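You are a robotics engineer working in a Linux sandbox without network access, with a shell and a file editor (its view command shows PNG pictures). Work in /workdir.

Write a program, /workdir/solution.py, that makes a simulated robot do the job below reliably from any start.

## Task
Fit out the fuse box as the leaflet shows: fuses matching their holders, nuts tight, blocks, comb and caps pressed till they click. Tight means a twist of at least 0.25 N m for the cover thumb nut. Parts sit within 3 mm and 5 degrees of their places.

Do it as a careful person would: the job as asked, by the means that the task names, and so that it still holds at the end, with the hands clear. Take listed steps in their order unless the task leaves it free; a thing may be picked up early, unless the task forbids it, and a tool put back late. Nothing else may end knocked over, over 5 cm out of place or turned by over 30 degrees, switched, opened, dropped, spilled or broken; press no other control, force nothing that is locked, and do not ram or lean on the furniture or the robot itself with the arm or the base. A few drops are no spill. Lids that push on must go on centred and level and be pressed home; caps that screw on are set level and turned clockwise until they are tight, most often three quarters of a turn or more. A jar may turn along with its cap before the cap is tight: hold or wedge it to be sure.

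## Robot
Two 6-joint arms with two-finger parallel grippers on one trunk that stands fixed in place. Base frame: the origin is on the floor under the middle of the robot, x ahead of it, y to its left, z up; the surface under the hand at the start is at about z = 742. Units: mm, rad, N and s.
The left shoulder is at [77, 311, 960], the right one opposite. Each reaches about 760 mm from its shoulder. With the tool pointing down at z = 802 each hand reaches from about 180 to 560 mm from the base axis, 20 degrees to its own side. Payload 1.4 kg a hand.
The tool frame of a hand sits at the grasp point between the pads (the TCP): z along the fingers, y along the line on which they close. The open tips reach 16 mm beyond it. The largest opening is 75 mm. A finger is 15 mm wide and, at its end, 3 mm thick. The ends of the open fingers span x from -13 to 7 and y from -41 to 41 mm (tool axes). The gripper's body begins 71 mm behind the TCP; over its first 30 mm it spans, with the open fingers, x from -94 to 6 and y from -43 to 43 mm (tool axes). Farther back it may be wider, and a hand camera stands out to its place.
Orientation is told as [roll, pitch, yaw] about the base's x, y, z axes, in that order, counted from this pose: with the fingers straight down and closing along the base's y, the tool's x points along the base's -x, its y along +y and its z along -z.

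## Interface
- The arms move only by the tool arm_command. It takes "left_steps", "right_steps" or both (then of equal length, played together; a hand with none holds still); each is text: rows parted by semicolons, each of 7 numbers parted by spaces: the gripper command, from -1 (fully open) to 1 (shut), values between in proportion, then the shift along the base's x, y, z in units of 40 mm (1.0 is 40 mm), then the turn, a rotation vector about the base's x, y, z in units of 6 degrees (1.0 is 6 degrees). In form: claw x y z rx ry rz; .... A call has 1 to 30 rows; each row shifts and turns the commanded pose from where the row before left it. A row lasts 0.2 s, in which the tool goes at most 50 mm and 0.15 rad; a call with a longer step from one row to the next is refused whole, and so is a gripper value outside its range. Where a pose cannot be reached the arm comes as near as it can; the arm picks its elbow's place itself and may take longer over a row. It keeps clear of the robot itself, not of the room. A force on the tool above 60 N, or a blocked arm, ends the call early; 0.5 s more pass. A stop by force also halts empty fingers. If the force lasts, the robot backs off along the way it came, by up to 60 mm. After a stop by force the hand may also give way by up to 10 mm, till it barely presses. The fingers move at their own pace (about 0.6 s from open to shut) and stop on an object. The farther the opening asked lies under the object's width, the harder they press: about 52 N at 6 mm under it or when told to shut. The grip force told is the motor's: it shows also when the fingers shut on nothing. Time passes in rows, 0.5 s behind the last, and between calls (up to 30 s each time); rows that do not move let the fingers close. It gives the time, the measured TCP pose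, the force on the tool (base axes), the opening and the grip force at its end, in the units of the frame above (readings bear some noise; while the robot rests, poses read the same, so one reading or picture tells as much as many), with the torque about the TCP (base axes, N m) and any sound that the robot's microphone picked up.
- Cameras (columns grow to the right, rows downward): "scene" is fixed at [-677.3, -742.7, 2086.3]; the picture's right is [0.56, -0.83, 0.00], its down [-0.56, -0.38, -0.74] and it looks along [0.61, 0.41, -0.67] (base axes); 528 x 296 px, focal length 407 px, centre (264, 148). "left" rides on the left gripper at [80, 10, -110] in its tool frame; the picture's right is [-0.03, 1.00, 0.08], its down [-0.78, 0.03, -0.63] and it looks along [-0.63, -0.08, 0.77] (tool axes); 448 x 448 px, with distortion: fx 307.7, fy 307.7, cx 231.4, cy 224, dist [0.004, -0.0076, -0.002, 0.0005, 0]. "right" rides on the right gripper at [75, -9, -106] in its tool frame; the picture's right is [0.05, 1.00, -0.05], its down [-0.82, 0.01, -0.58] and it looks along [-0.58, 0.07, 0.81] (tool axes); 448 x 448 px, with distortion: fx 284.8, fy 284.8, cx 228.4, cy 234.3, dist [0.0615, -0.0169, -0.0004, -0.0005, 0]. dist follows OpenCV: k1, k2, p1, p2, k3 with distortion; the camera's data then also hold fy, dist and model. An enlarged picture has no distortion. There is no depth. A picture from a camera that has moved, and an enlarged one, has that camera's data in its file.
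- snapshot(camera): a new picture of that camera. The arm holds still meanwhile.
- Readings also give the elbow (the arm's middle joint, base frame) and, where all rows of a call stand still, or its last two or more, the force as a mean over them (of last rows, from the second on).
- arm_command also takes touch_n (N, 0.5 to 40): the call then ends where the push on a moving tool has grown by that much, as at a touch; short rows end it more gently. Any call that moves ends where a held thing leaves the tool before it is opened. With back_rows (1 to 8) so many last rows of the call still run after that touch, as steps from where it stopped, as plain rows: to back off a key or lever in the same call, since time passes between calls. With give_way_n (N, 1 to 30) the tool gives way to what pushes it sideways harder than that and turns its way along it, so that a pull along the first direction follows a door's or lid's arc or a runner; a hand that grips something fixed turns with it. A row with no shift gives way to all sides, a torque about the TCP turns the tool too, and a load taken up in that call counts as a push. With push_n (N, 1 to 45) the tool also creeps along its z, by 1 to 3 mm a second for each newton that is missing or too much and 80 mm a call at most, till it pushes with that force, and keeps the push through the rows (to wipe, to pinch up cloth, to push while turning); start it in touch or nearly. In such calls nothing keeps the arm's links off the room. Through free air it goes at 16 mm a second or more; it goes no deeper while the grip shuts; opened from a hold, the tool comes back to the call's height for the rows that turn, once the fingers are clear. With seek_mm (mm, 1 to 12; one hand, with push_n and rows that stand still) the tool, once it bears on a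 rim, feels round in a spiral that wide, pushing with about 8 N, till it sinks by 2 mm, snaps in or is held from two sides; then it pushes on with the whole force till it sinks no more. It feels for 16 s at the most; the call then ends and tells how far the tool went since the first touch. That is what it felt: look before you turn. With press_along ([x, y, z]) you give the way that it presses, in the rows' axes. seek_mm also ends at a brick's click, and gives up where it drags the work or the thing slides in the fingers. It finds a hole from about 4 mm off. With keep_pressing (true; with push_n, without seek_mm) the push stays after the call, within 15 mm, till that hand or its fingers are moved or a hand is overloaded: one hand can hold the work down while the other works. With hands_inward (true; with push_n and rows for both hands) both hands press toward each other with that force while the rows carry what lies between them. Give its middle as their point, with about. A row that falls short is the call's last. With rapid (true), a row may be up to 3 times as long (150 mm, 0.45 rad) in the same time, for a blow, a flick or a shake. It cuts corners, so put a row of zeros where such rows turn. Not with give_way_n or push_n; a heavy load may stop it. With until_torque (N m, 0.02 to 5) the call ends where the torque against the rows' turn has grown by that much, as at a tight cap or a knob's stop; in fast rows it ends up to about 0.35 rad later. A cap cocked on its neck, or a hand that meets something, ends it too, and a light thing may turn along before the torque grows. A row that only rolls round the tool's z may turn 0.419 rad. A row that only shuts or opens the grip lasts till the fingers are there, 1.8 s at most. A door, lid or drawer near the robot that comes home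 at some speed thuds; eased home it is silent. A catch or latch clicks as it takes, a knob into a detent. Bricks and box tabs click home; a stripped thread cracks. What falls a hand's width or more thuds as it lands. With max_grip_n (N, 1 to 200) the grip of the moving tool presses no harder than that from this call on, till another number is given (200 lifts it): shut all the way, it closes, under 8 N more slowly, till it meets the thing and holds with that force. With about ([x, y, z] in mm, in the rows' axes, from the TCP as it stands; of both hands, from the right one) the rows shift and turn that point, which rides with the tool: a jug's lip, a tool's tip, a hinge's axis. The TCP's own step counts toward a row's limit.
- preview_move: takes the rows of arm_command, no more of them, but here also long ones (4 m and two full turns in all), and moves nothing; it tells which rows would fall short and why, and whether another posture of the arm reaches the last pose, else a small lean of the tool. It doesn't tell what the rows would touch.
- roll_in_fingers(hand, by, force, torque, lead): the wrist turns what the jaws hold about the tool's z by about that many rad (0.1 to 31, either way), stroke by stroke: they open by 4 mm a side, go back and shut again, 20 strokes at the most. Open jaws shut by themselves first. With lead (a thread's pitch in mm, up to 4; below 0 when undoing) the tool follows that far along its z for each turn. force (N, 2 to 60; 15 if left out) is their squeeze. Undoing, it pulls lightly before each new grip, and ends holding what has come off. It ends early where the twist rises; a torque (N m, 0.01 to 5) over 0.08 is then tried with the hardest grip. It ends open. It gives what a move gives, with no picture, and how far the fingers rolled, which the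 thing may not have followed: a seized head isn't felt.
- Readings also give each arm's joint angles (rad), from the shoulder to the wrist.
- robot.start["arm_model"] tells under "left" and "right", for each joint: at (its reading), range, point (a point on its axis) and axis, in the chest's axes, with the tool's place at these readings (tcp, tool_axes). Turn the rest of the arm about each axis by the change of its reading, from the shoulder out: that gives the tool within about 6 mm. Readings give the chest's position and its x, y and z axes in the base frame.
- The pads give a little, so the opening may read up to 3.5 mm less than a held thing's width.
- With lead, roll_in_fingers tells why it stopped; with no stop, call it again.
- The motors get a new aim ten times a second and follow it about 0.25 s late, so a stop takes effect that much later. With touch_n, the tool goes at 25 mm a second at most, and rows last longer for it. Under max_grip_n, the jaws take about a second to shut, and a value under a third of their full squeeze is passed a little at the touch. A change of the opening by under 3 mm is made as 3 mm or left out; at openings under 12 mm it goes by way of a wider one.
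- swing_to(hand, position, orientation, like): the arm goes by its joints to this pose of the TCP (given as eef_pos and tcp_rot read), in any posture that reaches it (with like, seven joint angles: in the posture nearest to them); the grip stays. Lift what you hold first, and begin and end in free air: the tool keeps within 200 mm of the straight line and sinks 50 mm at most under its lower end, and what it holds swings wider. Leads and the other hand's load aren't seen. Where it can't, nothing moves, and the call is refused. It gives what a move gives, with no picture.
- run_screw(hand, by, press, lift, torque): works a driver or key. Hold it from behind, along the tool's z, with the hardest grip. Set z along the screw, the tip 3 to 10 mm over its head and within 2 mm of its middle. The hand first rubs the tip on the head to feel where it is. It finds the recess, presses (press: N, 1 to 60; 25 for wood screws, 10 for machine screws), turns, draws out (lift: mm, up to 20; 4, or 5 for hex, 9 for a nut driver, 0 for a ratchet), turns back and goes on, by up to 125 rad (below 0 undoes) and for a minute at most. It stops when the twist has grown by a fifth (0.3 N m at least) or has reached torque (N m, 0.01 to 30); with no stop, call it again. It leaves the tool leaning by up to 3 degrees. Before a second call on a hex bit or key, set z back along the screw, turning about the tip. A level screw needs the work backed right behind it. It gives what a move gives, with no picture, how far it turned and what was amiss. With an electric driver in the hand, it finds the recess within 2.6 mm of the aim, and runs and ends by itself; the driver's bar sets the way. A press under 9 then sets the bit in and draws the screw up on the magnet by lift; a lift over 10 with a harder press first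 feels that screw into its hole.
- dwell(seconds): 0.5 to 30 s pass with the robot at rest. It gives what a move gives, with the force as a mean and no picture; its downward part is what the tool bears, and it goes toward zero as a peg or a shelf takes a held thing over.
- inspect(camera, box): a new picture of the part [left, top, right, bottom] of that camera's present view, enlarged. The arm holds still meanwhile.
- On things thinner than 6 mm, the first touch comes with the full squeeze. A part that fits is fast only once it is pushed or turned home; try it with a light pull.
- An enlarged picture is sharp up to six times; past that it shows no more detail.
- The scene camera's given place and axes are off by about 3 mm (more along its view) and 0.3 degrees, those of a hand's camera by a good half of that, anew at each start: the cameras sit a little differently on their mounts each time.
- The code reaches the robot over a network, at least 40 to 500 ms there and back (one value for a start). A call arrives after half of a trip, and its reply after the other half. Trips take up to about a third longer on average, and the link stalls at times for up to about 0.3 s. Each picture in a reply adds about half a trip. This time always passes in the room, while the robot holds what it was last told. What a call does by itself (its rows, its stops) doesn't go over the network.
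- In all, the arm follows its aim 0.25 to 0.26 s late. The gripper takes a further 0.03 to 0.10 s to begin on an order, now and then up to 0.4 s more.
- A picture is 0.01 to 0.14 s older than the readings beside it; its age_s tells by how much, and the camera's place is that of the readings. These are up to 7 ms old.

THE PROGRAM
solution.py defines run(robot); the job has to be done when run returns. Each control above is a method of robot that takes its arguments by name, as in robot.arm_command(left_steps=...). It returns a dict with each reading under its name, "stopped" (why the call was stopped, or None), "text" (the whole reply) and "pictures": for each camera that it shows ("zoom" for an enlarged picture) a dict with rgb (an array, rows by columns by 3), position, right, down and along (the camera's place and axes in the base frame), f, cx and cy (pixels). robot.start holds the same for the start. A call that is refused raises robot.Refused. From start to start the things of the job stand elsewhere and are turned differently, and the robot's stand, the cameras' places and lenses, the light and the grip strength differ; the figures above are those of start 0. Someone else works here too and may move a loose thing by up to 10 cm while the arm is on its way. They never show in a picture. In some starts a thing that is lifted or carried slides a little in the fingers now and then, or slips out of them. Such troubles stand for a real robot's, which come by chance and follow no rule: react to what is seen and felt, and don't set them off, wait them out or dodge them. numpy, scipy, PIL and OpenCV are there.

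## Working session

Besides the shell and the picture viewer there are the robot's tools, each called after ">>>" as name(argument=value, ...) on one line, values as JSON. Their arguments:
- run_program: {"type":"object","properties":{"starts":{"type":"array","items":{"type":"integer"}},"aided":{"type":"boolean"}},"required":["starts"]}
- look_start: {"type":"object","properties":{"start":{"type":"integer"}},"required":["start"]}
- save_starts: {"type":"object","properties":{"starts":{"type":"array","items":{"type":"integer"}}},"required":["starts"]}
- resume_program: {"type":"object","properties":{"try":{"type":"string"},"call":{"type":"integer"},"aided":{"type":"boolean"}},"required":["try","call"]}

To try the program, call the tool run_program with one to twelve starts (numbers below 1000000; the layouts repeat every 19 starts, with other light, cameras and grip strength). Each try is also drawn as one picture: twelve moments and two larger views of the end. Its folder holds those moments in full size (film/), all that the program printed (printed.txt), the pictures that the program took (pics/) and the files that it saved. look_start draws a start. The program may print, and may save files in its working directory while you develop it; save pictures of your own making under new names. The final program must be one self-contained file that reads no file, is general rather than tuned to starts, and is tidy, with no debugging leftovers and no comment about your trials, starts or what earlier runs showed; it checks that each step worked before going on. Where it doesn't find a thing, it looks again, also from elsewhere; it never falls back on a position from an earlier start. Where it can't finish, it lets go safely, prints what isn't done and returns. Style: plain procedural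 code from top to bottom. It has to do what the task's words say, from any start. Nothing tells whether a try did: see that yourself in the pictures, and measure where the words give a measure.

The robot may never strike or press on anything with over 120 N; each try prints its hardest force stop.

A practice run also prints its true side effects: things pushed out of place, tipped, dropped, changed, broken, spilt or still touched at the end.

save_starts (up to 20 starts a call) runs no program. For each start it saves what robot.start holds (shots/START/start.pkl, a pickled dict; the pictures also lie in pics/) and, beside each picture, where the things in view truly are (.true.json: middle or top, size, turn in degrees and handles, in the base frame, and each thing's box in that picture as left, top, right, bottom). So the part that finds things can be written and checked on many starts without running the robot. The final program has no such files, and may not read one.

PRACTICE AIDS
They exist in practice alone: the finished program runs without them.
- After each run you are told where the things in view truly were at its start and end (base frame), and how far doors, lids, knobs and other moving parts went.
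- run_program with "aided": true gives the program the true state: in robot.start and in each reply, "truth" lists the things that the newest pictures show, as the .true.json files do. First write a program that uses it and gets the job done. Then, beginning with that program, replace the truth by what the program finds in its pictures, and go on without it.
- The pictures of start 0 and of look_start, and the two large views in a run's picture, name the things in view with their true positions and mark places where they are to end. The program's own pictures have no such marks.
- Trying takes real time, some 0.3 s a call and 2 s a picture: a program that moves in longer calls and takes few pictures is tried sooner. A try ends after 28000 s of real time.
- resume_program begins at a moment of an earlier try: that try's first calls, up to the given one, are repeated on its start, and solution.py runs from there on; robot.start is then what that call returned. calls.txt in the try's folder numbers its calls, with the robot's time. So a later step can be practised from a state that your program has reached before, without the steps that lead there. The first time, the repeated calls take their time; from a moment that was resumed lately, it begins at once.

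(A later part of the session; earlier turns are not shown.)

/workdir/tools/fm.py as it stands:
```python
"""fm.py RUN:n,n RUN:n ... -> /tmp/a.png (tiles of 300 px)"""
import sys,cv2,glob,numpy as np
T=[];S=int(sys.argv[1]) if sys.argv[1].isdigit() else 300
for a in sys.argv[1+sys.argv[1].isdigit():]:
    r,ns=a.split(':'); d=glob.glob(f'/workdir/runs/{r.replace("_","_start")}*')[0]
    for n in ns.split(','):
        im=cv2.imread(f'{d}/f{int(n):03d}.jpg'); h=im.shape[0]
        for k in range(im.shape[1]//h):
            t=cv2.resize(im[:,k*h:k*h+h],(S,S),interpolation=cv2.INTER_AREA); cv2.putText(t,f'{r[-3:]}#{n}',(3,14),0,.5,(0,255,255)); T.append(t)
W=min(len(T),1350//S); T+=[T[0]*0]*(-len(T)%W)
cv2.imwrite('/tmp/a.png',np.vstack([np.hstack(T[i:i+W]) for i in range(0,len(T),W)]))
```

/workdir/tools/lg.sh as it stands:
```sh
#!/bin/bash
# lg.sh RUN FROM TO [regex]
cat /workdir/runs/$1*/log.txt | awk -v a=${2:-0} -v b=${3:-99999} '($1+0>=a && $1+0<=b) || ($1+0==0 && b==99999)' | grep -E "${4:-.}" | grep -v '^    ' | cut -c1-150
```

```bash
cd /workdir && cat src/k_mount.py
```

```text
# ---------------------------------------------------------------------------
# Seating a part, with the other hand's camera watching from the side
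# ---------------------------------------------------------------------------
# A part that sinks to within this height of its seat under a light push has found its way in
ENTERED = {"isolator": 6.5, "holder": 6.5, "comb": 7, "cover": 3, "nut": 7.5, "fuse": 8, "cap": 10}
# After each look: how far aside, and towards where (degrees), a part that bears on the rim of its seat is tried next
PECKS = ((1.2, (0, 120, 240)), (1.2, (60, 180, 300)), (2.1, (30, 150, 270)), (2.1, (90, 210, 330)))
STROKE_STEP = 7.5 * DEG


def assembly(world):
    """The box and all that is seated in it, as the solids of one body. The cover has play, so it counts for less."""
    return solids_of(world.box) + [solid(apply(t.seat, s.corners), s.paint, s.trust * (0.3 if t.kind == "cover" else 1))
                                   for t in world.things if t.seat is not None for s in solids_of(t)]


def note_box(world, T):
    world.box.T = laid_flat(world, world.box, T)
    for thing in world.things:
        if thing.seat is not None:
            thing.T = world.box.T @ thing.seat


def find_box(world):
    """See where the box stands, though it may have been moved by a hand's width."""
    box, arm, solids = world.box, nearest_arm(world, centre_of(world.box)), assembly(world)
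    moves = np.array(list(itertools.product(range(-120, 121, 12), range(-120, 121, 12), [0], range(-35, 36, 7))))
    poses, probes = box.T @ pose(rot(EZ, moves[:, 3] * DEG), moves[:, :3]), colour_probes("box", box.colour, box.size, 0)
    for direction in ((-0.6, 0, 1), (-0.6, SIDE[arm.hand], 1), (-1.5, 0, 1)):
        look_from(world, arm, [centre_of(box)], direction, 360, box)
        look = with_tints([picture(world, arm)])
        guesses = [box.T, *poses[np.argsort(-colour_scores(look[0], probes, poses)[0])[:8]]]
        fits = [fit_edges(look, solids, T, bodies_of(world, box), (0.1, 0.1, 5, 15, 15, 0.5), (12, 6, 3, 2)) for T in guesses]
        best = max(fits, key=lambda fit: fit.support)
        log(box, 'found', best.support, difference(box.T, best.T)[2:] / (DEG, 1, 1, 1), draw=(look, solids, best.T))
        if best.support > 0.5:
            return note_box(world, best.T)
    raise Trouble("not found: box")


def watch(world, arm, thing, seat):
    """Bring the other hand's camera to where it sees the part and its seat from another side than this hand's does."""
    observer = other_arm(world, arm)
    outline = outline_points(thing)
    outline = outline[outline[:, 2] < 15]
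    points = np.concatenate([apply(T, outline[::len(outline) // count]) for T, count in ((thing.T, 18), (world.box.T @ seat, 6))])
    own = unit((true_camera(arm, arm.errors, arm.q)[:3, 3] - points.mean(0)) * (1, 1, thing.kind != "fuse"))

    def dislike(directions):
        return 2 * (directions @ own) ** 2 + 3 * (directions[:, 2] - 0.55) ** 2

    observer.opening = FULL_OPENING
    travel(world, observer, viewpoint(world, observer, points, dislike, 300 if thing.kind == "cover" else 220, thing))


def measure(world, arms, thing, spread):
    """The box's pose and the part's as the first arm has them. Each camera takes its bearings from the box."""
    fixed, solids, points = assembly(world), solids_of(thing), corners_at(thing, thing.T)
    views, boxes = [], []
    for arm in arms:
        wide = close_up(world, arm, corners_at(world.box, world.box.T))
        views.append(close_up(world, arm, [*points, *(points - 15 * EZ)], 20 if thing.kind in ROUND else 15))
        boxes.append(fit_widely([wide, views[-1]], fixed, world.box.T, [(solids, thing.T)], (0.3, 0.3, 0.8, 3, 3, 1.5), (5, 2.5, 1.2)))
        views[-1].camera = boxes[0].T @ inverse(boxes[-1].T) @ wide.camera
        views[-1].hiding = [(fixed, boxes[0].T)]  # dev
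    part = max((fit(views, solids, thing.T, [(fixed, boxes[0].T)], spread, reaches, tool_pose(arms[0]))
                for fit, reaches in ((fit_widely, (5, 2.5, 1.2, 0.8)), (fit_edges, (1.2, 1.2, 0.8)))), key=lambda fit: fit.support)
    log(thing, 'measure', *[b.support for b in boxes], *[difference(world.box.T, b.T)[2:] / (DEG, 1, 1, 1) for b in boxes], part.support, difference(thing.T, part.T) / (DEG, DEG, DEG, 1, 1, 1), draw=(views, solids, part.T))
    if max(box.support for box in boxes) < 0.35:
        raise Trouble("the box is not where it was")
    note_box(world, max(boxes, key=lambda box: box.support * box.seen).T)
    return boxes[0].T, part


def line_up(world, arms, seat, height):
    """Bring the held part this high over its seat, as seen. Returns the tool's pose with the part on the seat."""
    arm, thing = arms[0], arms[0].held
    corners = corners_of(solids_of(thing))
    foot = corners[corners[:, 2] < 12] * (thing.kind not in ROUND)
    for rounds_left in (2, 1, 0):
        box, part = measure(world, arms, thing, IN_HAND_SPREAD)
        part.T = part.T if part.support > 0.48 else thing.T
        arm.grasp = inverse(part.T) @ tool_pose(arm)
        T = box @ seat @ arm.grasp
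        off = apply(part.T, foot) - apply(box @ seat, foot + height * EZ)
        log(thing, 'off', difference(box @ seat, part.T) / (DEG, DEG, DEG, 1, 1, 1), world.settled[-1], true_off(world, thing, seat))
        if length(off * (1, 1, 0.3)).max() < 1.6 and part.T[:3, 2] @ box[:3, 2] > math.cos(2 * DEG) or not rounds_left:
            return T
        settle(world, arm, shift(height * EZ) @ T, 0.8, 5, inverse(arm.grasp)[:3, 3])


def height_over(arm, T):
    return apply(tool_pose(arm), PAD_Z * EZ)[2] - apply(T, PAD_Z * EZ)[2]


def bear_down(world, arm, T, force):
    steer(world, arm, [T], 0.2, force, still=2)


def lower(world, arm, T):
    """Lower the hand towards T till it bears lightly on something. Returns the height that is left."""
    for height in spaced(height_over(arm, T), 0, 5)[1:]:
        steer(world, arm, [shift(height * EZ) @ T], 0.06)
        log(None, 'step', (apply(tool_pose(arm), PAD_Z * EZ) - apply(T, PAD_Z * EZ)) @ world.box.T[:3, :3], height)
        if height_over(arm, T) < height + 2.5:
            arm.bias = arm.bias + 0.4 * (joints_for(arm, shift(height_over(arm, T) * EZ) @ T)[0] - arm.q)
        else:
            bear_down(world, arm, shift(height * EZ) @ T, 3)
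            if height_over(arm, T) > height + 2.5:
                break
    log(arm.held, 'lowered', (apply(tool_pose(arm), PAD_Z * EZ) - apply(T, PAD_Z * EZ)) @ world.box.T[:3, :3], arm.force)
    return height_over(arm, T)


def feel_in(world, arm, T, height, radius, angles):
    """Lower the held part into its seat; as long as it bears on the rim, lift it and try a little aside."""
    thing = arm.held
    for aside in (0 * EX, *(rot(EZ, np.multiply(angles, DEG)) @ (radius * EX))):
        over = shift(aside + height * EZ) @ T
        settle(world, arm, over, 0.5 if thing.kind in ROUND else 0.8, 6, inverse(arm.grasp)[:3, 3])
        log(thing, 'peck', aside @ world.box.T[:3, :3], world.settled[-1], true_off(world, thing, inverse(world.box.T) @ T @ inverse(arm.grasp)))
        if lower(world, arm, shift(aside) @ T) < ENTERED[thing.kind] * world.size or thing.fast:
            return True
        log(thing, 'MISS', true_off(world, thing, inverse(world.box.T) @ T @ inverse(arm.grasp)))
        steer(world, arm, [over])
    return False


def press(world, arm):
    """Push the held part down harder and harder till it clicks."""
    T = tool_pose(arm)
    for force in (10, 18, 26, 34, 41, 47, 52):
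        if not arm.held.fast:
            bear_down(world, arm, T, force)
            log(None, 'press', force, (tool_pose(arm)[:3, 3] - T[:3, 3]) @ world.box.T[:3, :3], arm.force, arm.gap)
    bear_down(world, arm, T, 2)
    return arm.held.fast


def longest_stroke(world, arm, nut):
    """The longest run of poses, clockwise and in the nut's frame, in which this arm can hold the nut."""
    grips = grips_of("nut", nut.size)
    poses = spin(EZ, -STROKE_STEP * np.arange(100)) @ grips.T[(grips.cost == 0) & (grips.T[:, 2, 2] < -0.7), None]
    q, room = joints_for(arm, nut.T @ poses)
    free = (room > 0.1) & (clearance(arm, q, grips.width[0] + 10, surroundings(world, nut)) > 0)
    runs = ndimage.find_objects(ndimage.label(free, np.outer((0, 1, 0), (1, 1, 1)))[0])
    return max((poses[run][0] for run in runs), key=lambda stroke: -stroke[:, 2, 2].sum(), default=[])


def tighten(world, nut, seat):
    """Run a nut down its stud with a grip that slips once it is down, then pull it tight with the hardest grip.
    The hand bears down on the nut meanwhile, which keeps the box from turning along."""
    nut.T = world.box.T @ seat
    arm, stroke = max(((arm, longest_stroke(world, arm, nut)) for arm in world.arms), key=lambda option: len(option[1]))
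    if len(stroke) < 6:
        raise Trouble("no hand has room to turn the nut")
    log(nut, 'stroke', arm.hand, len(stroke) * STROKE_STEP / DEG, math.acos(min(1, -stroke[0, 2, 2])) / DEG)
    arm.opening, twists = 40, [0] * 10
    come_over(world, arm, nut.T @ stroke[0], 20)
    path = measure(world, [arm], nut, [1] * 6)[0] @ seat @ stroke
    settle(world, arm, shift(20 * EZ) @ path[0], 1.2)
    while nut.turns < 14:
        snug = nut.turns > 9 or max(twists[-6:]) > 0.17
        stride, push = (1, 18) if snug else (3, 18) if nut.turns > 4.5 else (11, 10)
        settle(world, arm, path[0], 1.5, 3)
        set_opening(world, arm, 0, max_grip_n=200 if snug else 25)
        if arm.gap < 20:
            break
        for steps in np.array_split(range(len(path)), math.ceil(len(path) / stride)):
            steer(world, arm, path[steps], 1, push, still=2)
            nut.turns += len(steps) * STROKE_STEP / (2 * math.pi)
            twists.append(arm.torque[2])
            nut.fast = snug and (twists[-1] > 0.46 or np.mean(twists[-10:]) > 0.24)
            if nut.fast or not snug and twists[-1] > 0.17:
                break
        log(nut, 'twists', nut.turns, 100 * np.array(twists[-(steps[-1] // stride + 1):]), true_off(world, nut, seat))
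        steer(world, arm, path[steps[-1:]])
        let_go(world, arm, 10)
        if nut.fast:
            withdraw(world, arm)
            return arm
        steer(world, arm, path[steps[-1]::-1], 1)
    nut.turns = 0
    raise Trouble("the nut does not get tight")


def mount(world, arm, seat):
    thing, observer = arm.held, other_arm(world, arm)
    height = STRAIGHT[thing.kind] * world.size
    beside = shift(4 * (thing.kind == "holder") * EX) @ seat
    come_over(world, arm, world.box.T @ beside @ arm.grasp, height)
    box, part = measure(world, [arm], thing, IN_HAND_SPREAD)
    if part.support > 0.55:
        arm.grasp = inverse(part.T) @ tool_pose(arm)
    steer(world, arm, way_up(world, arm, box @ beside @ arm.grasp, height + 6)[:0:-1])
    world.seating = thing
    for radius, angles in PECKS:
        watch(world, arm, thing, seat)
        T = line_up(world, [arm, observer], seat, height)
        if feel_in(world, arm, T, height, radius, angles):
            thing.fast |= thing.kind == "fuse"
            park(world, observer)
            if thing.kind not in CLICKING or press(world, arm):
                break
            steer(world, arm, [shift(height * EZ) @ T])
    else:
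        raise Trouble(f"the {name_of(thing)} does not go home")
    let_go(world, arm, 4 if thing.kind == "comb" else 7)
    thing.T = world.box.T @ seat
    withdraw(world, arm)
    world.seating = None
    if not secure(world, arm, thing, seat):
        raise Trouble(f"the {name_of(thing)} is not on its seat")


def on_seat(world, arm, thing, seat, most_height):
    """Whether a part stands square on its seat, and no higher over it than this. In doubt, look from elsewhere too."""
    best = Record(T=None, support=0.45)
    for direction in (None, (-1, 0, 0.8), (-0.5, SIDE[arm.hand], 0.8)):
        thing.T = world.box.T @ seat @ shift((most_height - 2.5) / 2 * EZ)
        if direction:
            look_from(world, arm, corners_at(thing, thing.T), direction, 220, thing)
        box, part = measure(world, [arm], thing, [2] * 6)
        tilt, off = np.split(difference(box @ seat, part.T), 2)
        if thing.kind in ROUND:
            sight = unit(apply(inverse(box @ seat), true_camera(arm, arm.errors, arm.q)[:3, 3]))
            off -= sight * np.clip(off[:2] @ sight[:2] / (sight[:2] @ sight[:2] + 0.2), -4, 4)
        log(thing, 'SEATED?', part.support, tilt / DEG, off)
        square = length(off[:2]) < 2.7 and off[2] < most_height and length(tilt[:2]) < 5 * DEG
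        if square and part.support > (0.68 if thing.kind == "fuse" and not thing.fast else 0.4):
            return True
        best = max(best, part, key=lambda fit: fit.support)
    thing.T, thing.fast = best.T, False
    return False


def secure(world, arm, thing, seat):
    """Make sure that a part which was let go on its seat is there and fast. Returns False if it has to be fitted anew."""
    if thing.kind == "nut":
        if not thing.turns and not on_seat(world, arm, thing, seat, ENTERED["nut"]):
            return False
        if not thing.fast:
            arm = tighten(world, thing, seat)
        if not on_seat(world, arm, thing, seat, 2.5):
            raise Trouble("the nut is not down on the cover")
    elif not (thing.kind in CLICKING and thing.fast):
        if not on_seat(world, arm, thing, seat, 2.5) or thing.kind in CLICKING:
            return False
    thing.seat = seat
    log(thing, 'DONE', true_off(world, thing, seat))
    note_box(world, world.box.T)
    return True
```

```bash
cd /workdir && tools/lg.sh 045_start292 0 1000 'LEG|SEAT|DONE|MISS|off |peck|lowered|TROU|SLIDE|DRAG|closed|measure|found|press|box' | head -120
```

```text
494 box ('blue', 'red', 'green', 'yellow') [88, 104, 165] 
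531 cap LEG right .07 table .00 17.6 [355 -72] 
545 cap closed 16.8 17.6 [-0.2 -0.1 -0.1 -0.0 0.4 0.5] 
556 box SLIDE -58.8 ('right', array([ 0.08, -0.03, -1.  ])) 
576 box found .72 [-1.2 4.5 -5.8 0.4] #126
576 comb LEG left 9.1 table 51.1 8 [720 203] 
588 comb closed 4.5 8 [-1.0 -0.6 0.7 -3.2 5.6 -0.1] 
606 isol LEG right 4.3 table 5.0 41.3 [331 72] 
619 isol LEG right 4.5 table 15.0 41.3 [330 72] 
631 isol LEG right 4.8 table 5.0 41.3 [331 72] 
644 isol LEG left 4.9 table .00 28.0 [330 72] 
653 isol closed 27.8 28.0 [-0.1 -0.1 0.1 0.4 0.3 1.2] 
665 isol LEG left 2.7 table 45.0 41.3 [351 210] 
673 isol closed 41.0 41.3 [0.3 0.0 -0.1 -1.2 0.1 -0.6] 
688 isol LEG left .14 seat .00 41.3 [350 210] 
697 isol closed 41.0 41.3 [-0.1 -0.1 0.0 0.7 0.9 2.5] 
704 isol measure .76 [0.4 2.1 -1.9 1.5] .65 [0.2 -0.1 -0.1 -0.1 0.2 -0.4] #148
710 isol measure .74 .73 [0.0 -0.7 -0.6 1.1] [0.3 -3.6 -0.9 1.2] .40 [0.9 -0.1 -0.4 -0.7 0.7 -1.3] #149
710 isol off [-0.1 0.3 0.0 0.7 0.8 25.2] (2, 1.2) T? 
719 isol measure .68 .63 [0.2 -1.2 0.8 1.6] [0.3 -3.2 -0.5 1.1] .38 [1.2 -0.4 -0.6 -1.1 1.2 -2.3] #150
719 isol off [-0.2 -0.1 -0.2 1.9 -1.0 18.9] (4, 1.0) T? 
725 isol measure .71 .70 [0.0 -0.5 0.3 1.6] [0.0 -1.9 -1.2 1.1] .41 [1.3 -0.3 -0.7 -1.0 1.1 -2.0] #151
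725 isol off [0.3 -0.1 0.1 0.5 -0.0 20.9] (2, 0.5) T? 
725 isol peck [0.0 0.0 0.0] (0, 0.7) T? 
732 isol lowered [-0.2 -0.7 2.2] [-0.1 -0.4 -1.0] 
734  press 10 [-1.9 -1.0 -5.1] [0.8 -0.3 5.5] 41.0 
735  press 18 [-2.3 -1.2 -6.7] [-1.4 1.2 12.3] 41.0 
736  press 26 [-1.4 -2.8 -8.6] [-0.9 1.5 19.9] 41.0 
737  press 34 [-2.4 -4.7 -11.7] [0.0 0.5 26.6] 41.0 
738  press 41 [-3.2 -7.2 -17.3] [-2.7 2.1 31] 41.0 
739  press 47 [-3.6 -7.6 -18.8] [1.2 -0.6 37] 41.0 
740  press 52 [-2.0 -7.2 -19.7] [2.1 -0.4 42] 41.0 
747 isol measure .71 .71 [-0.2 2.3 -0.7 1.5] [-0.1 -1.4 -1.1 1.0] .39 [-0.2 0.0 0.1 0.3 -0.2 0.6] #152
747 isol off [0.2 0.2 0.3 -2.8 0.2 22.1] (0, 0.7) T? 
756 isol measure .70 .65 [0.0 -0.3 0.1 1.0] [0.2 -3.5 -0.3 1.1] .40 [-0.2 -0.2 0.1 0.1 -0.2 -0.0] #153
756 isol off [-0.0 -0.0 0.0 0.4 0.0 20.5] (4, 1.0) T? 
756 isol peck [0.0 0.0 0.0] (0, 0.5) T? 
761 isol lowered [-1.5 0.2 -0.6] [-2.4 1.3 0.5] 
763  press 10 [-0.7 -0.7 -1.8] [0.1 0.4 7.3] 41.0 
764  press 18 [0.0 -1.5 -3.8] [-1.2 1.1 13.7] 41.0 
765  press 26 [-0.4 -3.0 -6.1] [-0.0 0.7 21.7] 41.0 
766  press 34 [-2.0 -5.7 -12.4] [1.3 -0.7 27.5] 41.0 
767  press 41 [-1.1 -7.8 -15.0] [-0.2 0.6 34] 41.0 
768  press 47 [-1.0 -7.6 -16.1] [3.3 -1.5 40] 41.0 
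769  press 52 [-0.1 -7.6 -17.1] [-1.7 3.0 44] 41.0 
776 isol measure .71 .56 [-0.1 0.7 -0.3 1.4] [0.2 -4.1 -1.4 1.0] .35 [-0.0 -0.4 0.0 -0.0 -0.0 -0.4] #154
776 isol off [0.2 -0.1 0.1 -1.6 0.7 17.6] (0, 0.5) T? 
785 isol measure .72 .60 [0.1 -0.3 0.5 1.4] [0.3 -4.3 -1.2 1.1] .34 [-0.4 -0.4 0.2 -0.2 -0.4 -0.7] #155
785 isol off [0.1 0.3 -0.1 1.8 0.5 22.1] (4, 2.0) T? 
792 isol measure .71 .56 [0.3 -2.0 -0.0 1.2] [0.3 -4.1 -1.7 1.0] .35 [0.0 -0.3 0.0 0.1 0.0 -0.2] #156
792 isol off [0.1 0.0 -0.2 2.5 0.1 19.9] (3, 0.5) T? 
793 isol peck [0.0 0.0 0.0] (1, 0.7) T? 
797 isol lowered [-0.4 0.1 1.8] [0.7 0.1 -1.6] 
799  press 10 [-2.1 -0.9 -4.5] [2.3 -1.2 7.1] 41.0 
800  press 18 [-1.7 -2.1 -6.3] [0.9 -0.5 14.1] 41.0 
801  press 26 [-1.5 -3.4 -8.1] [0.1 0.5 20.5] 41.0 
802  press 34 [-2.2 -6.0 -12.9] [1.3 -0.6 27.4] 41.0 
803  press 41 [-2.8 -7.3 -17.1] [-3.6 2.8 33] 41.0 
804  press 47 [-3.4 -7.6 -18.6] [0.1 -0.1 38] 41.0 
805  press 52 [-1.6 -7.7 -19.6] [-2.0 2.2 42] 41.0 
812 isol measure .74 .58 [-0.3 2.3 -0.6 1.8] [0.1 -2.6 -1.8 0.7] .35 [0.0 -0.4 0.1 0.2 0.0 -0.1] #157
812 isol off [-0.4 -0.2 0.3 -3.7 -0.6 18.0] (1, 0.7) T? 
818 isol measure .73 .60 [-0.1 -0.0 0.0 1.5] [0.2 -4.6 -0.8 0.6] .36 [0.2 -0.5 -0.1 -0.1 0.1 -0.6] #158
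818 isol off [0.1 0.2 0.0 0.2 0.0 20.1] (2, 0.2) T? 
818 isol peck [0.0 0.0 0.0] (0, 0.3) T? 
823 isol lowered [-0.5 0.2 2.3] [1.2 0.0 -1.2] 
825  press 10 [-1.0 -1.1 -5.5] [-1.8 1.6 5.7] 41.0 
826  press 18 [-1.7 -1.7 -7.0] [2.1 -1.5 14.0] 41.0 
827  press 26 [-2.2 -3.0 -8.8] [-1.8 1.6 21.0] 41.0 
828  press 34 [-2.2 -5.6 -13.1] [0.5 0.3 27.1] 41.0 
829  press 41 [-2.7 -7.5 -17.7] [-1.8 2.1 33] 41.0 
830  press 47 [-2.4 -7.9 -19.0] [-1.1 0.6 39] 41.0 
831  press 52 [-0.9 -7.6 -20.0] [1.1 0.6 42] 41.0 
833  TROUBLE the isolator does not go home @ fit_part deliver mount 
855 box found .72 [-0.0 -2.5 0.6 0.2] #161
855 isol LEG left .64 seat .00 41.3 [270 491] 
867 isol closed 41.0 41.3 [-0.1 0.0 0.1 -0.1 -0.0 -0.2] 
874 isol measure .79 [0.3 1.1 0.1 0.9] .66 [0.1 -0.1 -0.1 -0.1 0.1 -0.3] #164
880 isol measure .71 .73 [-0.2 1.3 -0.6 0.9] [0.0 -1.9 -1.1 1.1] .40 [-0.2 0.0 0.2 0.1 -0.2 0.2] #165
880 isol off [0.1 0.2 0.3 -1.7 2.0 23.0] (2, 0.8) T? 
889 isol measure .71 .63 [0.0 -0.4 0.3 1.2] [0.1 -3.3 -0.6 1.1] .40 [-0.1 0.0 0.1 -0.1 -0.0 -0.1] #166
889 isol off [-0.3 -0.1 -0.1 0.1 -1.2 16.9] (4, 1.4) T? 
893 isol peck [0.0 0.0 0.0] (4, 0.5) T? 
897 isol lowered [-0.0 0.1 0.9] [-3.8 3.0 -1.9] 
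899  press 10 [-0.8 -0.7 -3.9] [1.8 -0.6 9.0] 41.0 
900  press 18 [-1.8 -1.6 -5.6] [-0.1 0.4 15.4] 41.0 
901  press 26 [-1.2 -2.6 -7.5] [-2.5 1.8 21.5] 41.0 
902  press 34 [-1.9 -6.2 -14.2] [-0.7 1.1 27.4] 41.0 
903  press 41 [-1.4 -6.9 -16.6] [-0.0 0.6 34] 41.0 
904  press 47 [-1.8 -7.5 -17.6] [-2.6 2.3 38] 41.0 
905  press 52 [-0.9 -6.7 -18.6] [-1.7 2.8 44] 41.0 
912 isol measure .68 .49 [-0.0 0.7 -0.5 1.8] [-0.0 -3.0 0.2 1.4] .38 [-0.5 0.2 0.3 0.4 -0.3 1.1] #167
912 isol off [-0.1 -0.1 0.1 0.2 1.7 15.8] (4, 0.5) T? 
921 isol measure .72 .56 [-0.0 0.5 -0.5 0.9] [-0.2 -3.5 -0.3 1.7] .35 [-0.4 -0.3 0.2 -0.2 -0.3 -0.6] #168
921 isol off [0.4 -0.0 -0.2 0.5 1.4 22.7] (4, 2.0) T? 
927 isol measure .74 .58 [0.1 -0.7 0.4 0.9] [-0.2 -3.9 0.7 1.6] .38 [0.8 -0.3 -0.5 -0.5 0.7 -1.2] #169
927 isol off [-0.1 -0.0 -0.2 0.2 0.0 20.2] (2, 0.7) T? 
927 isol peck [0.0 0.0 0.0] (0, 0.3) T? 
932 isol lowered [-0.1 -0.0 -0.7] [-2.9 2.0 -2.4] 
934  press 10 [-0.9 -0.1 -2.4] [0.5 0.2 8.9] 41.0 
935  press 18 [-0.4 -0.9 -3.8] [-1.1 1.3 15.7] 41.0 
936  press 26 [-1.0 -3.0 -6.4] [0.1 0.9 22.6] 41.0 
937  press 34 [-2.2 -6.2 -13.3] [0.1 0.4 28.5] 41.0 
938  press 41 [-2.3 -6.7 -14.8] [-1.9 1.8 34] 41.0 
939  press 47 [-1.5 -7.9 -16.3] [2.7 -0.4 41] 41.0 
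940  press 52 [-1.1 -6.9 -17.0] [-0.6 2.0 45] 41.0 
947 isol measure .70 .56 [-0.1 0.2 -0.1 1.4] [0.1 -4.1 -0.7 0.7] .35 [0.2 -0.3 -0.1 -0.2 0.2 -0.5] #170
947 isol off [-0.1 0.1 -0.1 0.1 0.2 15.9] (0, 0.3) T? 
948 isol peck [0.0 0.0 0.0] (1, 0.6) T? 
952 isol lowered [0.2 -0.4 -0.5] [1.1 0.2 -0.8] 
954  press 10 [-0.8 -0.9 -3.0] [-2.4 2.2 7.6] 41.0 
955  press 18 [-1.0 -1.4 -4.5] [-3.3 2.2 14.5] 41.0 
956  press 26 [-1.4 -2.2 -6.5] [0.1 0.8 22.1] 41.0 
957  press 34 [-1.8 -5.9 -13.8] [-1.2 1.5 27.4] 41.0 
958  press 41 [-2.5 -6.7 -15.5] [-1.1 1.5 34] 41.0 
959  press 47 [-1.4 -7.2 -16.5] [4.1 -1.5 40] 41.0 
960  press 52 [-1.2 -7.6 -18.0] [1.2 1.2 45] 41.0 
967 isol measure .71 .54 [-0.1 0.4 -0.2 1.8] [0.3 -4.4 -1.0 0.6] .38 [0.0 -0.4 -0.0 0.1 -0.0 -0.2] #171
967 isol off [-0.4 0.2 0.0 -1.6 -0.7 12.2] (1, 0.6) T? 
971 isol measure .71 .54 [-0.0 0.0 -0.1 1.8] [0.3 -4.7 -0.9 0.7] .38 [0.0 -0.4 -0.0 0.1 -0.0 -0.2] #172
```

```bash
cd /workdir && python3 tools/fm.py 448 045_292:148,149,151 && tools/lg.sh 045_start292 0 700 'isol|size' | head -50
```

```text
135 isol examine .83 [332 61 746] [0.2 0.0 -0.2] .67 flat #6
135 isol label 5.7 52.6 1.0 
606 isol LEG right 4.3 table 5.0 41.3 [331 72] 
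611 isol examine .40 [331 72 750] [-3.6 3.9 -1.5] .12 flat #132
619 isol examine .83 [331 72 750] [-1.1 0.5 0.3] .66 flat #133
619 isol label 4.4 47.7 1.0 
619 isol LEG right 4.5 table 15.0 41.3 [330 72] 
623 isol examine .49 [330 72 750] [-8.9 -14.4 -0.4] .27 flat #134
631 isol examine .82 [332 72 750] [-1.1 0.1 0.6] .64 flat #135
631 isol label 5.1 53.9 1.0 
631 isol LEG right 4.8 table 5.0 41.3 [331 72] 
636 isol examine .39 [331 72 750] [-4.5 5.0 -1.3] .12 flat #136
644 isol examine .82 [331 72 750] [-0.1 0.5 0.5] .65 flat #137
644 isol label 5.1 52.4 1.0 
644 isol LEG left 4.9 table .00 28.0 [330 72] 
646 isol examine .93 [330 72 750] [0.4 0.9 0.6] .78 flat #138
653 isol closed 27.8 28.0 [-0.1 -0.1 0.1 0.4 0.3 1.2] 
655 isol in hand .80 [-0.1 -0.4 0.1 -1.9 -0.2 0.8] #139
658 isol in hand .83 [-0.9 0.3 -0.0 0.0 0.3 -0.3] #140
665 isol examine .91 [351 211 750] [-0.1 -0.4 1.2] .77 flat #141
665 isol LEG left 2.7 table 45.0 41.3 [351 210] 
668 isol examine .75 [351 210 750] [-0.2 0.6 1.3] .64 flat #142
673 isol closed 41.0 41.3 [0.3 0.0 -0.1 -1.2 0.1 -0.6] 
675 isol in hand .80 [1.2 0.3 0.1 2.2 0.0 0.7] #143
680 isol in hand .77 [-0.1 -1.6 0.0 0.4 0.0 0.4] #144
688 isol examine .90 [351 211 763] [-0.9 -1.6 2.5] .81 flat #145
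688 isol LEG left .14 seat .00 41.3 [350 210] 
691 isol examine .78 [350 210 763] [1.0 -0.4 0.5] .70 flat #146
697 isol closed 41.0 41.3 [-0.1 -0.1 0.0 0.7 0.9 2.5] 
699 isol in hand .74 [0.0 -1.1 0.1 -0.4 -0.0 1.1] #147
```

View /tmp/a.png

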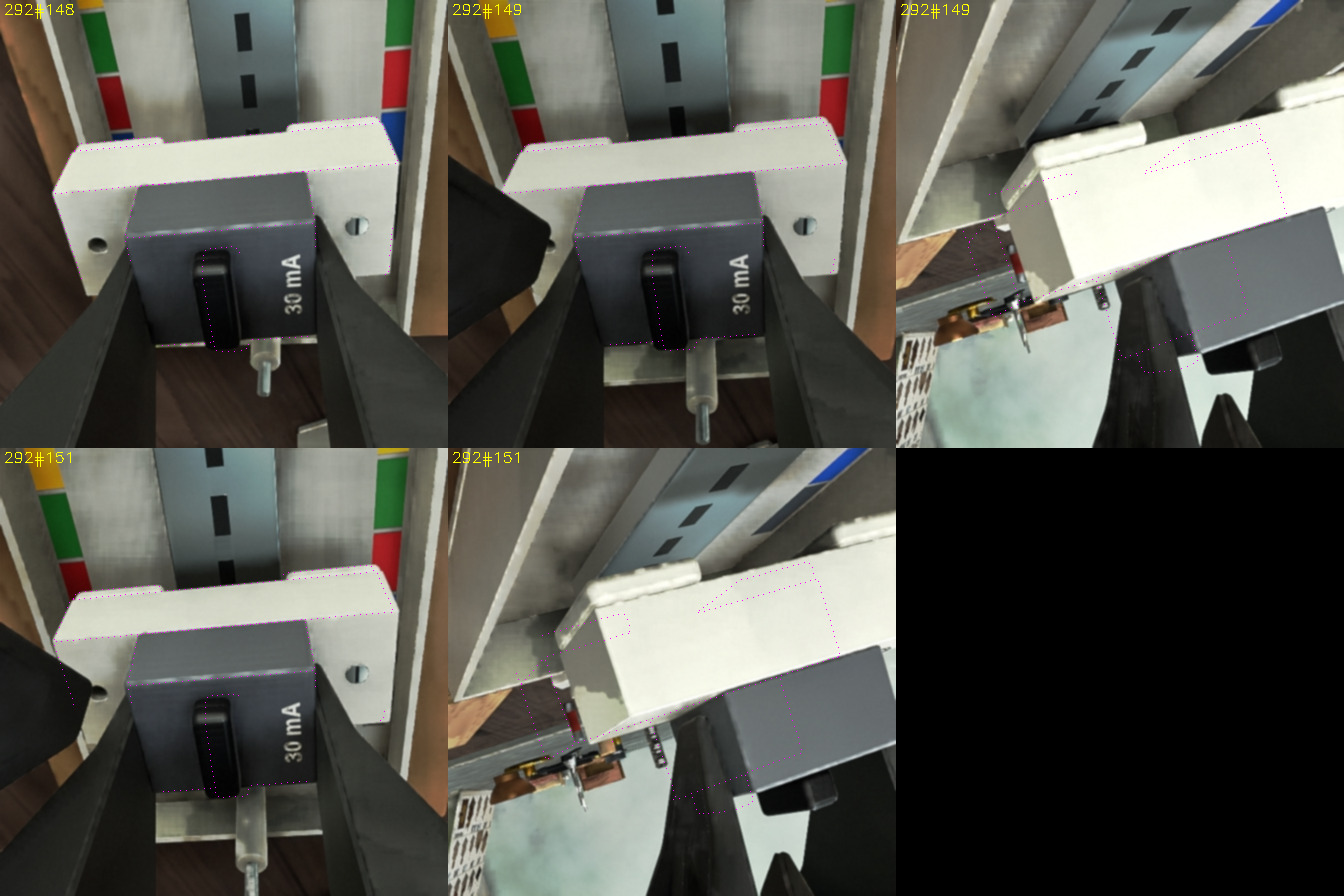

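```bash
cd /workdir && cat src/h_survey.py src/e_calib.py
```

```text
# ---------------------------------------------------------------------------
# Looking the table over
# ---------------------------------------------------------------------------
# Where each hand looks, on its own side, and with how much roll (degrees)
SURVEY_SPOTS = ((270, 630, -30), (500, 630, -60), (720, 600, -30), (740, 390, 0), (740, 190, -20), (740, 0, 40),
                (580, -20, 90), (580, 200, 30), (580, 420, -20), (420, 500, -40), (420, 300, 10), (420, 100, 50),
                (270, 0, -30), (270, 220, 0), (270, 440, 30))
# From which sides each hand looks at the box to learn its errors: direction, distance, roll (degrees) and elbow (rad)
BOX_TOUR = (((-1, 0.2, 0.5), 260, 0, None), ((-0.4, 1, 0.7), 220, -70, None), ((-0.2, 0.6, 1), 220, -40, 0.5),
            ((-0.2, 0, 1), 220, 40, 0.65), ((-0.4, 0, 1), 220, 80, None), ((-0.6, 0.3, 1), 220, 0, None))
# The heights on which a dropped part may land: the table, the board or the rack, the rail or the cover, the fitted cover
LEVELS = (0, 21, RAIL_Z, RIM_Z + COVER_Z)


def shoulder_side(arm, spot):
    """The direction from which an arm sees a spot with ease."""
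    return unit(arm_base(arm.hand) - np.multiply(spot, (1, 1, 0)))


def nearest_arm(world, spot):
    return world.arms[int(spot[1] < 0)]


def overview(world, arm, spot, direction, roll):
    look_from(world, arm, [spot], direction, 360, roll=roll)
    return [picture(world, arm, box) for box in ((0, 0, 448, 448), (0, 0, 256, 256), (192, 0, 448, 256))]


def with_tints(views):
    for view in views:
        view.tints = tint_map(view)
    return views


def balance_white(arm, views):
    pixels = np.concatenate([v.image[::4, ::4].reshape(-1, 3) for v in views if v.arm is arm])
    pixels = pixels[pixels.max(1) < 245]
    pixels = pixels[pixels.min(1) >= np.percentile(pixels.min(1), 92)]
    arm.gains = 1 / np.median(pixels / pixels.mean(1, keepdims=True), 0).astype(np.float32)


def read_label(world, thing, views):
    """A block looks the same from both ends but for its print. Turn its pose round if that shows at the wrong end."""
    patch = thing.size * np.array(list(itertools.product(range(-6, 7), range(-19, -9), [NOSE_Z])))
    for view in views:
        eye, ends = view.camera[:3, 3], [apply(T, patch) for T in (thing.T, thing.T @ HALF_TURN)]
        hiding = bodies_of(world) + [(solids, view.camera @ T) for solids, T in view.riders]
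        shown = np.all([in_sight(eye, points, hiding).reshape(13, -1) for points in ends], (0, 2))
        at = project(view, apply(inverse(view.camera), ends)).astype(np.float32)
        if shown.sum() > 4 and 0 < at.min() < at.max() < len(view.image) and unit(eye - ends[0][0]) @ thing.T[:3, 2] > 0.2:
            lines = cv2.remap(view.image, at[..., 0], at[..., 1], cv2.INTER_LINEAR).reshape(2, 13, -1, 3)[:, shown]
            printed, plain = np.median(length(lines.std(2)), 1) + 1
            log(thing, 'label', printed, plain, shown.mean())
            if max(printed, plain) > 3 * min(printed, plain):
                thing.T, thing.ends_known = thing.T if printed > plain else thing.T @ HALF_TURN, True


def read_ends(thing, views):
    """Only its pins tell the comb's ends apart, and only its handle the cover's. Turn the pose round if they fit better so."""
    telling, rest = ([s for s in solids_of(thing) if (s.paint in ("copper", "grey")) == tells] for tells in (True, False))
    as_found, turned_round = (fit_edges(views, telling, T, [(rest, T)], [0.1] * 6, (1,)).support for T in (thing.T, thing.T @ HALF_TURN))
    log(thing, 'ends', as_found, turned_round)
    if turned_round > as_found:
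        thing.T = thing.T @ HALF_TURN
    thing.ends_known = abs(turned_round - as_found) > 0.2


def read_face(world, thing, views):
    """Caps and nuts are both black and round. See which of them fits best, and on which of its faces."""
    place, options = shift((*centre_of(thing)[:2], world.table_z)), [(thing.kind, thing.T)]
    for kind in ("cap", "nut"):
        for rest in resting_poses(kind, shape(kind, None, thing.size)):
            options += [(kind, T) for T in place @ spin(EZ, np.arange(0, 360, 360 if abs(rest[2, 2]) > 0.5 else 30) * DEG) @ rest]
    fits = [fit_edges(views, shape(kind, None, thing.size), T, bodies_of(world, thing), (0.2, 0.2, 15, 5, 5, 1), (6, 3, 1.5, 1))
            for kind, T in options]
    best = np.argmax([fit.support + fit.all_round + 0.1 * (fit.T[2, 2] > 0.5) + 0.1 * (fit is fits[0]) for fit in fits])
    if best:
        log(thing, 'rather', options[best][0], fits[best].T[2, 2], fits[best].support, fits[best].all_round, fits[0].all_round)
        thing.T = laid_flat(world, thing, fits[best].T) if options[best][0] == thing.kind else None


def read_strips(box, views):
    """The coloured strips on the box's floor tell which way round it stands and where each holder goes."""
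    points = box.size * np.array([[(a + t * (b - a), y, FLOOR_Z) for t in (0.2, 0.5, 0.8) for y in (-51, 51)]
                                  for a, b in zip(SLOT_EDGES[1:], SLOT_EDGES[2:])])
    readings = []
    for T in (box.T, box.T @ HALF_TURN):
        tints = np.concatenate([tints_at(view, apply(inverse(view.camera) @ T, points)) for view in views], 1)
        readings += [(sum((row == TINTS.index(colour)).sum() for row, colour in zip(tints, order)), order, T)
                     for order in itertools.permutations(COLOURS)]
    _, box.colour, box.T = max(readings, key=lambda reading: reading[0])
    log(box, box.colour, sorted(int(r[0]) for r in readings)[-3:])


def examine(world, arm, thing, T):
    """Have a close look at a place where the thing may lie, flat or else propped up, and note it down if it does."""
    look, solids, others = [close_up(world, arm, corners_at(thing, T))], solids_of(thing), bodies_of(world, thing)
    flat, least = on_table(world, thing, T), {"fuse": 0.38, "comb": 0.48, "nut": 0.5}.get(thing.kind, 0.55)
    if flat:
        fit = fit_widely(look, solids, laid_flat(world, thing, T), others, (0.2, 0.2, 5, 5, 5, 1), (6, 3, 1.5, 1))
    if not flat or 0.25 < fit.support < (0.7 if thing.kind in BLOCKS else least):
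        free = fit_widely(look, solids, T, others, (6, 6, 4, 4, 4, 3), (6, 3, 1.5, 1), enough=0.78)
        if not flat or free.support > max(fit.support + 0.1, 0.69):
            fit, flat, least = free, False, 0.55
    log(thing, 'examine', fit.support, centre_of(thing, T), centre_of(thing, fit.T) - centre_of(thing, T), fit.all_round, 'flat' if flat else 'free', draw=(look, solids, fit.T))
    thing.T = laid_flat(world, thing, fit.T) if flat else fit.T
    if fit.support < least or thing.kind in ("cap", "nut") and fit.all_round < 0.18:
        thing.T = None
    elif thing.kind in ("cap", "nut") and fit.support < 0.85 and flat:
        read_face(world, thing, look)
    elif thing.kind in BLOCKS and not thing.ends_known:
        read_label(world, thing, look)
    elif thing.kind in ("comb", "cover") and not thing.ends_known:
        read_ends(thing, look)
    return look


def confirm(world, thing, T):
    centre = centre_of(thing, T)
    arm = nearest_arm(world, centre)
    direction = shoulder_side(arm, centre) + 0.9 * T[:3, 2] * (thing.kind in BLOCKS) + EZ * (thing.kind == "comb")
    look_from(world, arm, apply(T, corners_of(solids_of(thing))), direction, 260, thing)
    return examine(world, arm, thing, T)


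def find_in(world, views, thorough, level=0):
    """Find the missing things in these views, the larger ones first. Returns the close looks that it took."""
    looks = []
    for (kind, _), alike in itertools.groupby([t for t in world.things if t.T is None], lambda t: (t.kind, t.colour)):
        missing, tries = list(alike), 3
        missing[0].ends_known = False
        for guess in candidates(world, views, missing[0], kind in ROUND and not thorough, level):
            centre = centre_of(missing[0], guess.T)
            if kind == "rack":
                missing[0].T = guess.T
                log(missing[0], guess.colour, guess.support, centre)
            elif all(length(centre - centre_of(t)) > 15 for t in world.things if t.T is not None):
                with suppress(Trouble):
                    looks.append(confirm(world, missing[0], guess.T))
                tries -= missing[0].T is None
            missing = [t for t in missing if t.T is None]
            if not missing or not tries:
                break
    return looks


def search(world, near):
    """Look for the missing things: first round the given place, then all over the table."""
    places = [(x, y * side) for x, y, _ in SURVEY_SPOTS for side in (-1, 1)]
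    ring = [near[:2] + step for step in np.array([(0, 0), (0, 110), (0, -110), (0, 0), (-110, 0), (110, 0)])]
    views = []
    for k, place in enumerate(ring + sorted(places, key=lambda p: length(p - near[:2]))):
        if all(t.T is not None for t in world.things):
            return
        spot = np.append(np.clip(place, (270, -650), (760, 650)), world.table_z)
        views = views[-3:] + with_tints(overview(world, nearest_arm(world, spot), spot, EZ, (-1) ** k))
        find_in(world, views, False)
        for level in LEVELS[:1 if world.unexplored or k < 2 else None]:
            find_in(world, views, True, level * world.size)
    if any(t.T is None for t in world.things):
        raise Trouble("not found: " + ", ".join(name_of(t) for t in world.things if t.T is None))


def recalibrate(world, looks):
    things = [t for t in world.things if t.T is not None and t.kind not in ("leaflet", "rack")]
    for _ in range(2):
        calibrate(world, [s for thing in things for s in further_sightings(world, looks, thing)])
        update_cameras(looks)
        log(None, 'calibrated', 1000 * world.size, world.table_z)


def survey(world, steepness):
    """Find everything on the table, and learn on the way how the arms' readings err."""
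    box, looks = world.box, []
    for thing in world.things:
        thing.T, world.unexplored = None, UNEXPLORED
    for arm, (x, y, roll) in itertools.product(world.arms, SURVEY_SPOTS):
        spot = (x, y * SIDE[arm.hand], world.table_z)
        looks.append(overview(world, arm, spot, shoulder_side(arm, spot) + steepness * EZ, roll * SIDE[arm.hand] * DEG))
    views = list(itertools.chain(*looks))
    for arm in world.arms:
        balance_white(arm, views)
    with_tints(views)
    large = [t for t in world.things if t.kind in BLOCKS + ("box", "cover")]
    sightings = [s for thing in large for s in first_sightings(world, looks, thing)]
    if box.T is None:
        raise Trouble("not found: box")
    calibrate(world, sightings)
    update_cameras(looks)
    box.T = fit_along_rail(views[::3], box, box.T, bodies_of(world, box), (0.01, 0.01, 2, 5, 5, 0.01), 4).T
    recalibrate(world, looks)
    for thing in large[1:]:
        thing.T = None
    world.leaflet.T = leaflet_search([without(view, bodies_of(world)) for view in views[::3]], world.table_z)
    looks += find_in(world, views, False)
    search(world, np.array([680, 0]))
    world.unexplored = []
    read_strips(box, views)
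    corners = corners_of(solids_of(box)[1:])
    for arm, ((x, y, z), distance, roll, elbow) in itertools.product(world.arms[::-1], BOX_TOUR):
        look_from(world, arm, apply(box.T, corners), (x, y * SIDE[arm.hand], z), distance, box,
                  roll=roll * SIDE[arm.hand] * DEG, elbow=elbow)
        looks.append([close_up(world, arm, apply(box.T, corners[side * corners[:, 0] > 0])) for side in (-1, 1)])
    recalibrate(world, looks)


# ---------------------------------------------------------------------------
# Calibration: the arms' errors, the table's height and the kit's size follow from seeing the same things often
# ---------------------------------------------------------------------------
HALF_TURN = spin(EZ, math.pi)


def solids_of(thing):
    return shape(thing.kind, thing.colour, thing.size)


def name_of(thing):
    return f"{thing.colour} {thing.kind}" if thing.colour in COLOURS else thing.kind


def centre_of(thing, T=None):
    return apply(thing.T if T is None else T, middle_of(solids_of(thing)))


def bodies_of(world, but=None):
    """The things whose places are known, but for one; with the box goes all that is seated in it."""
    return [(solids_of(t), t.T) for t in world.things
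            if t.T is not None and t is not but and (t.seat is None or but is not world.box)]


def corners_at(thing, T):
    return apply(T, corners_of(solids_of(thing)))


def on_table(world, thing, T):
    return corners_at(thing, T)[:, 2].min() < world.table_z + 8


def true_camera(arm, errors, q):
    return nudged(true_tool(arm.hand, errors, q) @ arm.mount, errors[..., -6:])


def sighting(look, thing, fit):
    """A thing's fitted pose in the camera's frame, with the weights that its errors deserve."""
    T = inverse(look[0].camera) @ fit.T
    wobble = np.kron(np.diag([0.0006, 0.2]), T[:3, :3].T)
    wobble[3:, :3] = 0.0006 * T[:3, :3].T @ np.cross(np.eye(3), T[:3, 3]).T
    covariance = 2 * np.linalg.inv(fit.information) + wobble @ wobble.T
    return Record(view=look[0], thing=thing, T=pose(T[:3, :3], T[:3, 3] / thing.size),
                  weights=np.linalg.cholesky(np.linalg.inv(covariance)).T)


def calibrate(world, sightings):
    things = [t for t in world.things if any(s.thing is t for s in sightings)]
    centres, count = np.array([centre_of(t) for t in things]), len(ERROR_SPREAD)
    centres[:, 2] = world.table_z
    rests = shift(-centres) @ np.array([t.T for t in things])
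    spread = np.concatenate([ERROR_SPREAD, ERROR_SPREAD, [20, 0.1], [100, 100, 1] * len(things)])
    x = np.concatenate([arm.errors for arm in world.arms] + [np.zeros(2 + 3 * len(things))]) / spread

    def unpack(x):
        left, right, rise, growth, moves = np.split(x * spread, 2 * count + np.array([-count, 0, 1, 2]), -1)
        moves = moves.reshape(len(x), -1, 3)
        places = pose(rot(EZ, moves[..., 2]), centres + moves * (1, 1, 0) + rise[..., None] * EZ)
        poses = places @ pose(rests[:, :3, :3], rests[:, :3, 3] * (1 + growth[..., None]))
        return (left, right), world.table_z + rise, world.size * (1 + growth), poses

    def misfits(x):
        errors, _, size, poses = unpack(x)
        parts = []
        for arm, e in zip(world.arms, errors):
            own = [s for s in sightings if s.view.arm is arm]
            seen = np.array([s.T for s in own])
            cameras = true_camera(arm, e[:, None], np.array([s.view.q for s in own]))
            which = [[t is s.thing for t in things].index(True) for s in own]
            off = difference(cameras @ pose(seen[:, :3, :3], seen[:, :3, 3] * size[..., None]), poses[:, which])
            parts.append(times(np.array([s.weights for s in own]), off))
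            usual_error = difference(arm_chain(arm.hand, JOINT_USUAL)[0], true_tool(arm.hand, e[:, None], JOINT_USUAL))
            parts.append(usual_error / np.repeat([1, 4], 3))
        return np.concatenate(parts, 1)

    for tolerance in (100, 50, 20, 10, 5, 3, 2, 2):
        values = misfits(np.vstack([x, x + 1e-4 * np.eye(len(x))]))
        trust = 1 / (1 + (values[0] ** 2).mean(1, keepdims=True) / tolerance ** 2) ** 0.75
        slopes = (1e4 * (values[1:] - values[0]) * trust).reshape(len(x), -1)
        x = x - np.linalg.solve(slopes @ slopes.T + np.eye(len(x)), slopes @ (values[0] * trust).ravel() + x)
    errors, table_z, size, poses = unpack(x[None])
    world.table_z, world.size = table_z.item(), round(size.item(), 4)
    for arm, e in zip(world.arms, errors):
        arm.errors = e[0]
    for thing, T in zip(things, poses[0]):
        thing.T = T
    for thing in world.things:
        thing.size = world.size
    log(None, 'misfit', len(values[0]), np.percentile(np.sqrt((values[0] ** 2).mean(1)), [50, 90]))


def fit_along_rail(views, box, T, others, spread, holes):
    """The rail's holes repeat, so a fit of the box may be some holes off: try to both sides."""
    return max((fit_edges(views, solids_of(box), T @ shift(20 * k * box.size * EX), others, spread, (5, 2))
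                for k in range(-holes, holes + 1)), key=lambda fit: fit.support)


def first_sightings(world, looks, thing):
    """Find a large thing while the cameras' places are still rough: the sightings that agree best with each other."""
    solids, found = solids_of(thing), []
    for look in looks:
        guesses = [g for rest in range(len(resting_poses(thing.kind, solids)))
                   for g in colour_search(look[:1], thing, rest, world.table_z, 2)]
        for guess in sorted(guesses, key=lambda g: -g.colour)[:2]:
            if guess.colour > 0.4:
                fit = fit_edges(look[:1], solids, guess.T, [], (3, 3, 5, 8, 8, 15), (10, 6, 3, 2))
                if thing.kind == "box":
                    fit = fit_along_rail(look[:1], thing, fit.T, [], (3, 3, 3, 4, 4, 8), 3)
                found.append(Record(look=look, fit=fit, rest=guess.rest, score=guess.colour * fit.support ** 2))

    def agreeing(lead):
        return [f for f in found if f.rest == lead.rest and f.fit.support > 0.45
                and length(f.fit.T[:3, 3] - lead.fit.T[:3, 3]) < 70
                and min(length(difference(f.fit.T, T)[:3]) for T in (lead.fit.T, lead.fit.T @ HALF_TURN)) < 15 * DEG]

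    group = max(map(agreeing, found), key=lambda g: sum(f.score ** 2 for f in g), default=[])
    if group:
        lead = max(group, key=lambda f: f.score)
        thing.T = laid_flat(world, thing, lead.fit.T)
    for f in group:
        if length(difference(f.fit.T, thing.T)[:3]) > 90 * DEG:
            signs = np.tile(np.diag(HALF_TURN)[:3], 2)
            f.fit.T, f.fit.information = f.fit.T @ HALF_TURN, f.fit.information * np.outer(signs, signs)
    return [sighting(f.look, thing, f.fit) for f in group]


def laid_flat(world, thing, T):
    """The pose nearest to T in which the thing rests on the table."""
    upward = T[:3, np.abs(T[2, :3]).argmax()]
    T = pose(rot(np.cross(upward * np.sign(upward[2]), EZ)), centre_of(thing, T)) @ shift(-centre_of(thing, T)) @ T
    return shift((world.table_z - apply(T, corners_of(solids_of(thing)))[:, 2].min()) * EZ) @ T


def further_sightings(world, looks, thing):
    sightings, solids = [], solids_of(thing)
    for look in looks:
        seen = apply(inverse(look[0].camera), centre_of(thing))
        if length(seen) < 560 and seen[2] > 0.5 * length(seen):
            fit = fit_edges(look, solids, thing.T, bodies_of(world, thing), (2, 2, 2, 5, 5, 8), (4, 1.5))
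            if fit.support > 0.45 and fit.seen > 50:
                sightings.append(sighting(look, thing, fit))
    return sightings


def update_cameras(looks):
    for view in itertools.chain(*looks):
        view.camera = true_camera(view.arm, view.arm.errors, view.q)


# ---------------------------------------------------------------------------
# Finding things with calibrated cameras
# ---------------------------------------------------------------------------
def without(view, bodies):
    """The view with the tints of these bodies hidden."""
    covered = outline_mask(view, [(solids, inverse(view.camera) @ T) for solids, T in bodies], 1)
    return Record(**{**vars(view), "tints": np.where(covered, np.uint8(HIDDEN), view.tints)})


def candidates(world, views, thing, upright, level):
    """Places where the thing may lie, at this level over the table, rated by the tints and edges of the views; best first."""
    solids, found, large = solids_of(thing), [], thing.kind in LARGE
    known = [(solids_of(t), t.T) for t in world.things if t.T is not None and not (level and t.kind in LARGE)]
    views = [without(view, known) for view in views[::3 if large else 1]]
    for rest in range(1 if upright else len(resting_poses(thing.kind, solids))):
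        found += colour_search(views, thing, rest, world.table_z + level, 5 + len(views) // 2 if upright else 5)
    if level:
        heights = surroundings(world)[TIGHT]
        found = [guess for guess in found if abs(headroom(heights, apply(guess.T, outline_points(thing)))) < 9]
    for guess in found:
        reaches = (16, 10, 5, 2.5) if large else (7, 4, 2)
        spread = (5, 5, 8, 10, 10, 3) if level else (0.2, 0.2, 8, 10, 10, 0.3)
        fit = fit_edges(guess.views[:4], solids, guess.T, bodies_of(world), spread, reaches)
        guess.T, guess.support, guess.score = fit.T, fit.support, fit.support * math.sqrt(guess.colour)
    return sorted((f for f in found if f.score > (0.3 if level else 0.15)), key=lambda f: -f.score)
```

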